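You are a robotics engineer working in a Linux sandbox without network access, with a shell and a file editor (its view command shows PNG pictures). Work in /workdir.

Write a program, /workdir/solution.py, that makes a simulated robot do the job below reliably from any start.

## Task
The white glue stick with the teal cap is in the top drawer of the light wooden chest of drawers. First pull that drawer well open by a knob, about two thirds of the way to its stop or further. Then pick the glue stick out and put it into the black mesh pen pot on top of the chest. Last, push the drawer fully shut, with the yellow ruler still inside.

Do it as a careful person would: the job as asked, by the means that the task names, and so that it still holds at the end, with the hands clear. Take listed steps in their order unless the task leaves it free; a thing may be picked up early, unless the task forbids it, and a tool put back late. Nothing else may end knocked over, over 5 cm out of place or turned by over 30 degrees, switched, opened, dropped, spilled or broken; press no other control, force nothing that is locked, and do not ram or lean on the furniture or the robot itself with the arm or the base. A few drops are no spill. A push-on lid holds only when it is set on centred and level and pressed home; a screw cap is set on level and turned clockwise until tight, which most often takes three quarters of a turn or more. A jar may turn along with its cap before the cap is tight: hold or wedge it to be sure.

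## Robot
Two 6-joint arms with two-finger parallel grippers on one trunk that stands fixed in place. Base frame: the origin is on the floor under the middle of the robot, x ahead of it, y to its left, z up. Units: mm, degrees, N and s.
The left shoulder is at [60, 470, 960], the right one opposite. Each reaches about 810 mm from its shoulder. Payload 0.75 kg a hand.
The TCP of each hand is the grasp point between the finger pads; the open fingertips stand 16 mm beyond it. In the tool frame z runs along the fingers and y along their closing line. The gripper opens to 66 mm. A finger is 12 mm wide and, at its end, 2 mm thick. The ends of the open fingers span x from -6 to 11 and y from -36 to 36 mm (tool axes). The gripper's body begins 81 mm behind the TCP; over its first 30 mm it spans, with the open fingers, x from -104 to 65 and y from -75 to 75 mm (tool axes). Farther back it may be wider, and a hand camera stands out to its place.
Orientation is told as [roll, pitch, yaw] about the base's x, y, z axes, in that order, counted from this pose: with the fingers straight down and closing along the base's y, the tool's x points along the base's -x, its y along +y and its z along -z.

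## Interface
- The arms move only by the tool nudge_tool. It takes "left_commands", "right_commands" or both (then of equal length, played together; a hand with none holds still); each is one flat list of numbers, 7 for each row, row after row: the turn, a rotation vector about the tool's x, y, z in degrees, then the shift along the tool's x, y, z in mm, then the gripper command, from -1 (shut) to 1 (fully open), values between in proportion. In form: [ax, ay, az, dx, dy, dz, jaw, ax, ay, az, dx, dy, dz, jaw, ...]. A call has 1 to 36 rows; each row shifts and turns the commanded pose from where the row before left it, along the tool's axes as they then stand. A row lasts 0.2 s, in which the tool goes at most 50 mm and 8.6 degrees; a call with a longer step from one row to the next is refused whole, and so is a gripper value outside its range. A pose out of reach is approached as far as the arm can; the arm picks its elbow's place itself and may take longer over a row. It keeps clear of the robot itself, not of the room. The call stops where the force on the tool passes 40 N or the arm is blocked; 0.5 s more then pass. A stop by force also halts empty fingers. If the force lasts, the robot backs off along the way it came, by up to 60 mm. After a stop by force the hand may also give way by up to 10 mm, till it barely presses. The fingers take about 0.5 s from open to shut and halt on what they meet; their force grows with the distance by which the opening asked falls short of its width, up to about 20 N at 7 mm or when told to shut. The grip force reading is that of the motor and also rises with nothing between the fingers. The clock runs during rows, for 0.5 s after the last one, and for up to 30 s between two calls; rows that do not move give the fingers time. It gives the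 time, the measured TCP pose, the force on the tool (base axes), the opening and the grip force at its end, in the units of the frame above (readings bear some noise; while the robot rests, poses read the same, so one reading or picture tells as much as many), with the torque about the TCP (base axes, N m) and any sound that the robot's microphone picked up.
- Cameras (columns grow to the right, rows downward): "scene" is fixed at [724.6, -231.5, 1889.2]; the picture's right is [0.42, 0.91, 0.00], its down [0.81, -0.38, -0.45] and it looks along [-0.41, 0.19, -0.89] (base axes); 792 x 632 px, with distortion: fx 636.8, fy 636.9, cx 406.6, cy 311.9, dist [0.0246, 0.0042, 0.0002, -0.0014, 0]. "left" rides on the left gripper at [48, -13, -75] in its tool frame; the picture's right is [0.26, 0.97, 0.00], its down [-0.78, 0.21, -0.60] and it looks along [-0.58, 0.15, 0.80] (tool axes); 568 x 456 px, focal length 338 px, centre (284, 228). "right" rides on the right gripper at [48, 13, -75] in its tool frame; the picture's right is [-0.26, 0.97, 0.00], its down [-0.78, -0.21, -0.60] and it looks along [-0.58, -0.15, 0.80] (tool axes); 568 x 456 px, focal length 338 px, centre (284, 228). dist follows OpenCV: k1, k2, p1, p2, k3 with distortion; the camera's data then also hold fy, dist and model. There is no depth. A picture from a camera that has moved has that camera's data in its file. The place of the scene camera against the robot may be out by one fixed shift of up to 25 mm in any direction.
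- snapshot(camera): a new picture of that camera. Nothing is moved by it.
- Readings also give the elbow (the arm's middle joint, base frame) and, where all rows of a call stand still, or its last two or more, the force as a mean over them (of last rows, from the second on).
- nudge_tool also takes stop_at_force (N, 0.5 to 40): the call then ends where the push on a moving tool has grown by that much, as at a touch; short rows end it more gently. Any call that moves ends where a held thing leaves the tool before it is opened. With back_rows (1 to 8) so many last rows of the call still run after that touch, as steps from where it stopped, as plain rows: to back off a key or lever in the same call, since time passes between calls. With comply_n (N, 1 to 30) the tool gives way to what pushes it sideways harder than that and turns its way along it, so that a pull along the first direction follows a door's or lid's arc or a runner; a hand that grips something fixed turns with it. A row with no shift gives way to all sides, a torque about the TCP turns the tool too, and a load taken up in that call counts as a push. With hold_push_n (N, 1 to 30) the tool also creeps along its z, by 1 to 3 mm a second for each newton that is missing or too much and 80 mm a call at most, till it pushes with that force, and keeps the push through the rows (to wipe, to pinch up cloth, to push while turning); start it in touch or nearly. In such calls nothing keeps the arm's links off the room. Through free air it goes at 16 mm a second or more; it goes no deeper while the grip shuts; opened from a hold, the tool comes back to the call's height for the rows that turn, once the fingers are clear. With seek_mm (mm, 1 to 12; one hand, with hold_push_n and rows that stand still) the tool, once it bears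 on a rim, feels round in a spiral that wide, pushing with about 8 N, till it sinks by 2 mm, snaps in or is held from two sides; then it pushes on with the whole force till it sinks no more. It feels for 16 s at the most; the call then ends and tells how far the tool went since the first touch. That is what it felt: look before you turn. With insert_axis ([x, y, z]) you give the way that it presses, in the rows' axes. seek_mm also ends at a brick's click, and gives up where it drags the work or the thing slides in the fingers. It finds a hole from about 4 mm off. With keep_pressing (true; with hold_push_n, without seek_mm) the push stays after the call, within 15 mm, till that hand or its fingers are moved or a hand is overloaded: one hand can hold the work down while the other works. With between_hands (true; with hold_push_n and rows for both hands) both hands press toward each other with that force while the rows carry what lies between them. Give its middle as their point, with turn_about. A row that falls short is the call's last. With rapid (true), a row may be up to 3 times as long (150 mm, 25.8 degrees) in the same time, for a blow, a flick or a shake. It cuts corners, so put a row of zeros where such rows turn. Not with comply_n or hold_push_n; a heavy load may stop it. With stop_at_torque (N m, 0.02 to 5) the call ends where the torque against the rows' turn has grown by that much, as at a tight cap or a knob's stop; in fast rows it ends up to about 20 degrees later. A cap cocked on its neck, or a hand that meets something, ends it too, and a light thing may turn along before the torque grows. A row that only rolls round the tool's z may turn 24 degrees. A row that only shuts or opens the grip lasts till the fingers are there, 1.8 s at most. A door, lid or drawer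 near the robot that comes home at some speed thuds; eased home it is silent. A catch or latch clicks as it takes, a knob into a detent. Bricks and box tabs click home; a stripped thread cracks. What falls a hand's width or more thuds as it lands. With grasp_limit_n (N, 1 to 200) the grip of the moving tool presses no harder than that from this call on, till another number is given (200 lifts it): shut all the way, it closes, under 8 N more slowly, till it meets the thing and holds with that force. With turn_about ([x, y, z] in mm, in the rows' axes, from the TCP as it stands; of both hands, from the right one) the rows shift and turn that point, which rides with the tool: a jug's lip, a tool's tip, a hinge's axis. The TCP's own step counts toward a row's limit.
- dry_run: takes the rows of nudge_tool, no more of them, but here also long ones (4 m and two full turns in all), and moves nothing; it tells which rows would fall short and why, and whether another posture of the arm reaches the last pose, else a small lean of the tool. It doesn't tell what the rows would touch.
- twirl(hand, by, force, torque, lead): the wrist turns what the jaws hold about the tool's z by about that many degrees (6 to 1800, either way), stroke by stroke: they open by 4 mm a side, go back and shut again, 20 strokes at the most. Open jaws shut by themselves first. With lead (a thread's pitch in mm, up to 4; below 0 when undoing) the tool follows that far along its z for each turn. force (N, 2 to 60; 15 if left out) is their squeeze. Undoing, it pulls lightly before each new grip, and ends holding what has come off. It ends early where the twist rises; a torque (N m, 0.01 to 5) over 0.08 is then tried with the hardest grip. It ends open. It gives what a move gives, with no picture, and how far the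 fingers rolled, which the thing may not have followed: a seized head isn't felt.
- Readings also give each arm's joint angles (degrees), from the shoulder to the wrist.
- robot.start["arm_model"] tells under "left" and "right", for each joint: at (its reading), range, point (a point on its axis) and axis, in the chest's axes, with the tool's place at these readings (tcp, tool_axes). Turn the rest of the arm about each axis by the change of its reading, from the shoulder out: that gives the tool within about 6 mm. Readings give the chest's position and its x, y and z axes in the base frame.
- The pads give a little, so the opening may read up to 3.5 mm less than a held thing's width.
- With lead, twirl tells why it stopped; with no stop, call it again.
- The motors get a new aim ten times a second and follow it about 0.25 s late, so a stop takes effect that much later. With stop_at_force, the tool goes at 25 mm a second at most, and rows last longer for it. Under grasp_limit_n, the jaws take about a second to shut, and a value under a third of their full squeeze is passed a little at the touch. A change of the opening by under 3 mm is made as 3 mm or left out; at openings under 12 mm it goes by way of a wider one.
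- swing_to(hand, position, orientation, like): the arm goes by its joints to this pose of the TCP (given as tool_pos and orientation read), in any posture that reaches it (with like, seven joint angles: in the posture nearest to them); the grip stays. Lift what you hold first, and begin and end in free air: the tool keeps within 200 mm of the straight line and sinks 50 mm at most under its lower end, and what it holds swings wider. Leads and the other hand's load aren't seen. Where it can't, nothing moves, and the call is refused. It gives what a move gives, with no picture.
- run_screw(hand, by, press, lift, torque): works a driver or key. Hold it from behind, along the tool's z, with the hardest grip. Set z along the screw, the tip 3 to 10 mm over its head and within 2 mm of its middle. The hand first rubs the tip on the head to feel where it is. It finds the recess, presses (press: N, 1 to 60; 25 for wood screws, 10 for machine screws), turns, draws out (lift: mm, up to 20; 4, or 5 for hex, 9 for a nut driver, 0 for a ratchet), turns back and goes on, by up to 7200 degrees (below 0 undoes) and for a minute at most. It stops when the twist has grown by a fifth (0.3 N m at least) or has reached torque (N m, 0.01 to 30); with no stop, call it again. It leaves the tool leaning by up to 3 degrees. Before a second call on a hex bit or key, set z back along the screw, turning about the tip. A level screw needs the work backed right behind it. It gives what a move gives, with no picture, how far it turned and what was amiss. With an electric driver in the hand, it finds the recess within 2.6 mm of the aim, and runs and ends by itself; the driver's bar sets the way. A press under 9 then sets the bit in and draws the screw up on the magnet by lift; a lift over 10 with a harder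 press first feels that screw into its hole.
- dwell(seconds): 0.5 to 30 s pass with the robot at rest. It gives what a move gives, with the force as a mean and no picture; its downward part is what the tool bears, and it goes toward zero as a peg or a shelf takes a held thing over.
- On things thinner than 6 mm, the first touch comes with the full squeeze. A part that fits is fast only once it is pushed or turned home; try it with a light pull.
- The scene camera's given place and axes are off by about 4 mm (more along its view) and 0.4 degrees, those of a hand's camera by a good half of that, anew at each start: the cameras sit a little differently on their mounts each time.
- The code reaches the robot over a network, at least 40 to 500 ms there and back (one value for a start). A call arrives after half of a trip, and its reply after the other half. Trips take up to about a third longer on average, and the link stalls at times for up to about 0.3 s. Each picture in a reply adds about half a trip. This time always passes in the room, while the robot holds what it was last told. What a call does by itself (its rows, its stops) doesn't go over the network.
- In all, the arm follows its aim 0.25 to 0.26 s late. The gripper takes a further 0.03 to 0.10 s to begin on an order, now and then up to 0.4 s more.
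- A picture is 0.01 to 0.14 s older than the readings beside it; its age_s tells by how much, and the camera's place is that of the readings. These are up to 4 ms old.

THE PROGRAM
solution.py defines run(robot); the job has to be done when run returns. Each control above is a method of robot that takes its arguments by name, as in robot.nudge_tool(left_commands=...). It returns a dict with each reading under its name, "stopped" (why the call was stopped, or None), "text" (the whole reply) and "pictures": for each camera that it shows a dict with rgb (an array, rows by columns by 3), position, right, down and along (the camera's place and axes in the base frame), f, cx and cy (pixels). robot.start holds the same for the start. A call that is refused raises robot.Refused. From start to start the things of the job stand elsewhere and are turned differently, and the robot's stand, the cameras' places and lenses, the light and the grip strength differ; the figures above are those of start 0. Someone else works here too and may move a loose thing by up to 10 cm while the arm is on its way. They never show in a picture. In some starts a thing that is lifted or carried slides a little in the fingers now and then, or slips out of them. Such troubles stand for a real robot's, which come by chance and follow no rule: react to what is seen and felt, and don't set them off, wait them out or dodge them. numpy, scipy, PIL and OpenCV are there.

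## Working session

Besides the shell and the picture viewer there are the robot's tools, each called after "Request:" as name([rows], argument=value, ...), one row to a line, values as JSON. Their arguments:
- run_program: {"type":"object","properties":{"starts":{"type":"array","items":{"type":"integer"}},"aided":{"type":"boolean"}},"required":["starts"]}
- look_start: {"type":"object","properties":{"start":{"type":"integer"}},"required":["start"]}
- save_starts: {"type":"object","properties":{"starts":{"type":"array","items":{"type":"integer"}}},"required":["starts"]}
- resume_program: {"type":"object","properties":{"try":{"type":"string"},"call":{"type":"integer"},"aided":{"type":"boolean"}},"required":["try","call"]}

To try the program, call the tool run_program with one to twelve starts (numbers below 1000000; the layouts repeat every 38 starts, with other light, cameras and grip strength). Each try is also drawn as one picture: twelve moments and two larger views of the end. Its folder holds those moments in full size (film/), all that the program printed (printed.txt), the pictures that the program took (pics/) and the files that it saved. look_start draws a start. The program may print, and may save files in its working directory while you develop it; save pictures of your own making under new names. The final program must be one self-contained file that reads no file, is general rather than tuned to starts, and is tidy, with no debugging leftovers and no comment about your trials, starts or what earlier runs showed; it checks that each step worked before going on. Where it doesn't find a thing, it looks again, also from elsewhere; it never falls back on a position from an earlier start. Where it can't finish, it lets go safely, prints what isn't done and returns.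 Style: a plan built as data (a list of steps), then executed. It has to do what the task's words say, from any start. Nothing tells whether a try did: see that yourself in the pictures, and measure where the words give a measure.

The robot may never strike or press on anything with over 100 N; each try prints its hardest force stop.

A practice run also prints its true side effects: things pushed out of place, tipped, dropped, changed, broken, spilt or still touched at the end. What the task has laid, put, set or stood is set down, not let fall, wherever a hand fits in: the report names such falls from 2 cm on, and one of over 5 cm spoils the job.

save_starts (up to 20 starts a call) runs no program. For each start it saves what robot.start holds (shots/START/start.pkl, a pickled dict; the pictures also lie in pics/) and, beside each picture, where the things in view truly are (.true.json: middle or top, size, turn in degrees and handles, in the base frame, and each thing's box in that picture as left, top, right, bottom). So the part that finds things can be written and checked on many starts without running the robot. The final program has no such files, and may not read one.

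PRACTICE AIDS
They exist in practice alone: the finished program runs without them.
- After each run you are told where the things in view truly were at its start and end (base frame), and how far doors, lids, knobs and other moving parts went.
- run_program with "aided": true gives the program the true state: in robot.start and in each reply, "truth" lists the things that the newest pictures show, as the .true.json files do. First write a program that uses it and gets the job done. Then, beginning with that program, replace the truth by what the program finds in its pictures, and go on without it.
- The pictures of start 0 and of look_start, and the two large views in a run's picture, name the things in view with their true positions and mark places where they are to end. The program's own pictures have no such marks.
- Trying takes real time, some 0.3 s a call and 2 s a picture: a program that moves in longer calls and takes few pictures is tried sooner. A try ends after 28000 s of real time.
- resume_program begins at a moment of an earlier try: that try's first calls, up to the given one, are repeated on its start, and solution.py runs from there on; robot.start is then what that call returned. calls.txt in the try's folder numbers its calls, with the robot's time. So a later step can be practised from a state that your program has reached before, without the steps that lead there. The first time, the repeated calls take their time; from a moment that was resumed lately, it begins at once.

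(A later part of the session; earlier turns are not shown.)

View /workdir/v/a.png

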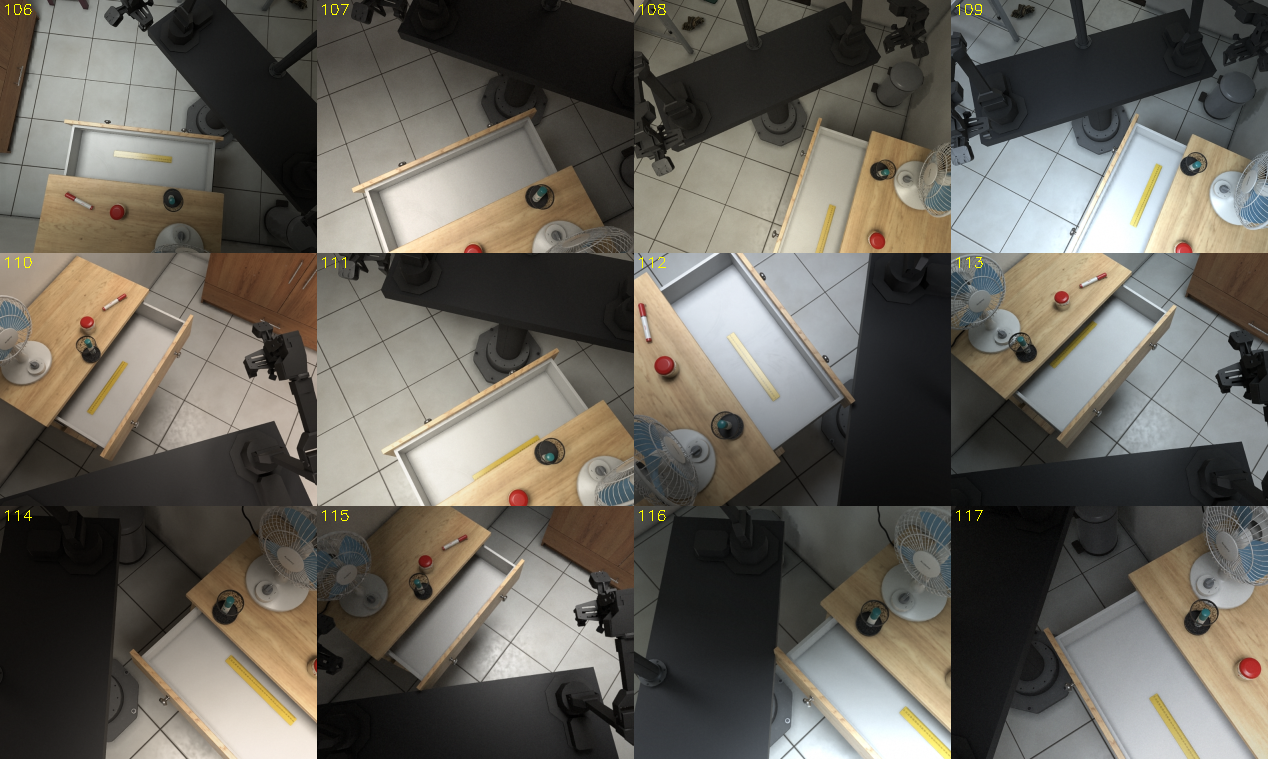

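```bash
cd /workdir && cat > t122.py <<'E'
import glob,cv2,numpy as np
def T(s,n):
    f=glob.glob(f'runs/044_start{s}/pics/{n:03d}_[lr]*.png')[0];im=cv2.resize(cv2.imread(f),(284,228),interpolation=cv2.INTER_AREA)
    cv2.putText(im,f'{s} {n}',(2,14),0,.5,(0,255,255),1);return im
def yellowest(s):
    best=[]
    for f in glob.glob(f'runs/044_start{s}/pics/*_[lr]*.png'):
        h=cv2.cvtColor(cv2.imread(f),cv2.COLOR_BGR2HSV);best.append((((h[...,0]>21)&(h[...,0]<33)&(h[...,1]>110)).sum(),int(f.split('/')[-1][:3])))
    return max(best)[1]
P=[(106,81,94),(110,58,66),(111,55,63),(113,85,92),(114,80,89),(117,114,119)]
rows=[np.hstack([T(s,a) for s,a,b in P]+[T(107,yellowest(107))]),np.hstack([T(s,b) for s,a,b in P]+[T(115,yellowest(115))])]
cv2.imwrite('v/a.png',np.vstack(rows))
E
python3 t122.py
```

```text
(no output)
```

View /workdir/v/a.png

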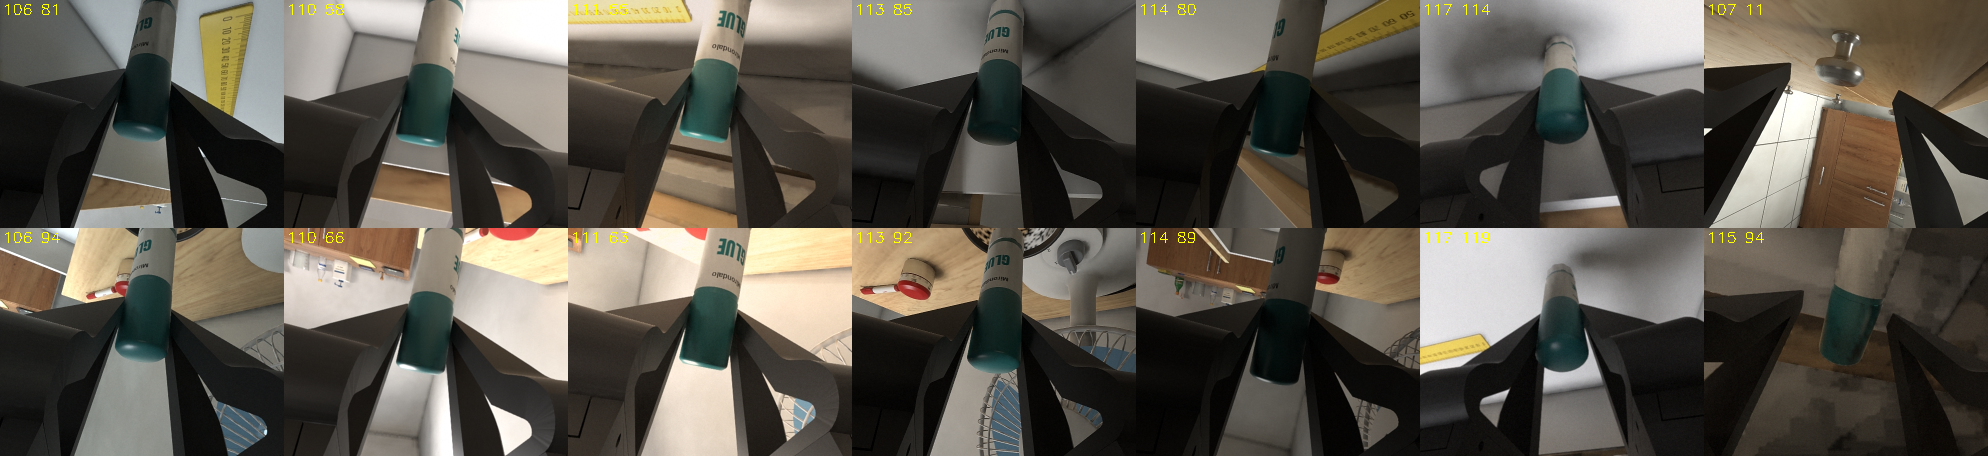

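```bash
cd /workdir && cat > t123.py <<'E'
import glob,cv2,numpy as np
rows=[]
for s,lo,hi in ((107,60,86),(115,60,100)):
    fs=[f for f in sorted(glob.glob(f'runs/044_start{s}/pics/*_[lr]*.png')) if lo<=int(f.split('/')[-1][:3])<=hi][-7:]
    ims=[]
    for f in fs:
        im=cv2.resize(cv2.imread(f),(227,182),interpolation=cv2.INTER_AREA);im=(255*(im/255)**.7).astype(np.uint8);cv2.putText(im,f'{s} '+f.split('/')[-1][:5],(2,14),0,.5,(0,0,255),1);ims.append(im)
    rows.append(np.hstack(ims+[np.zeros_like(ims[0])]*(7-len(ims))))
cv2.imwrite('v/a.png',np.vstack(rows))
E
python3 t123.py; grep -c "" solution.py; cat runs/044_start*/printed.txt | sort | uniq -c
```

```text
1772
     12 Done.
      1 put the glue stick into the pen pot: things have shifted, and the way down is no longer free
```

View /workdir/v/a.png

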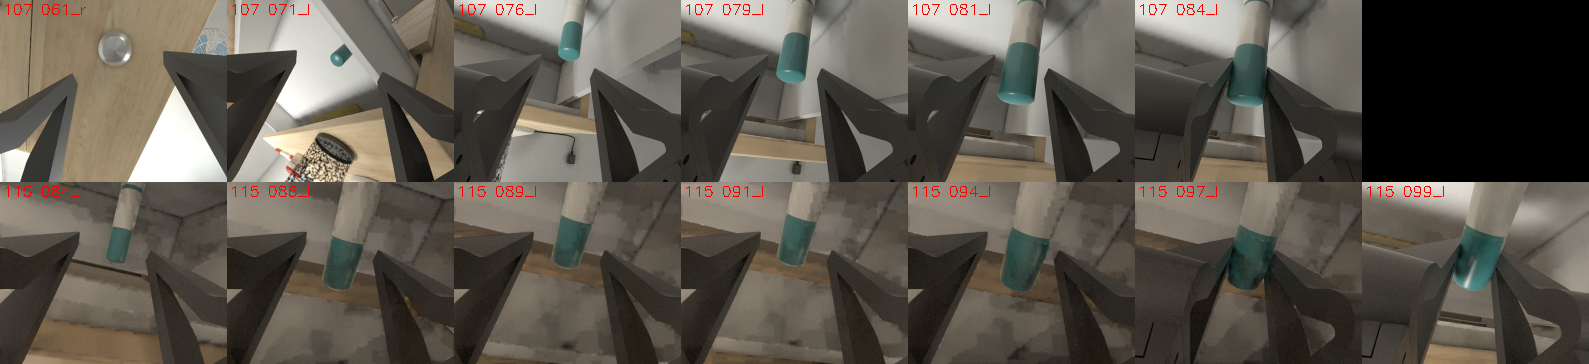

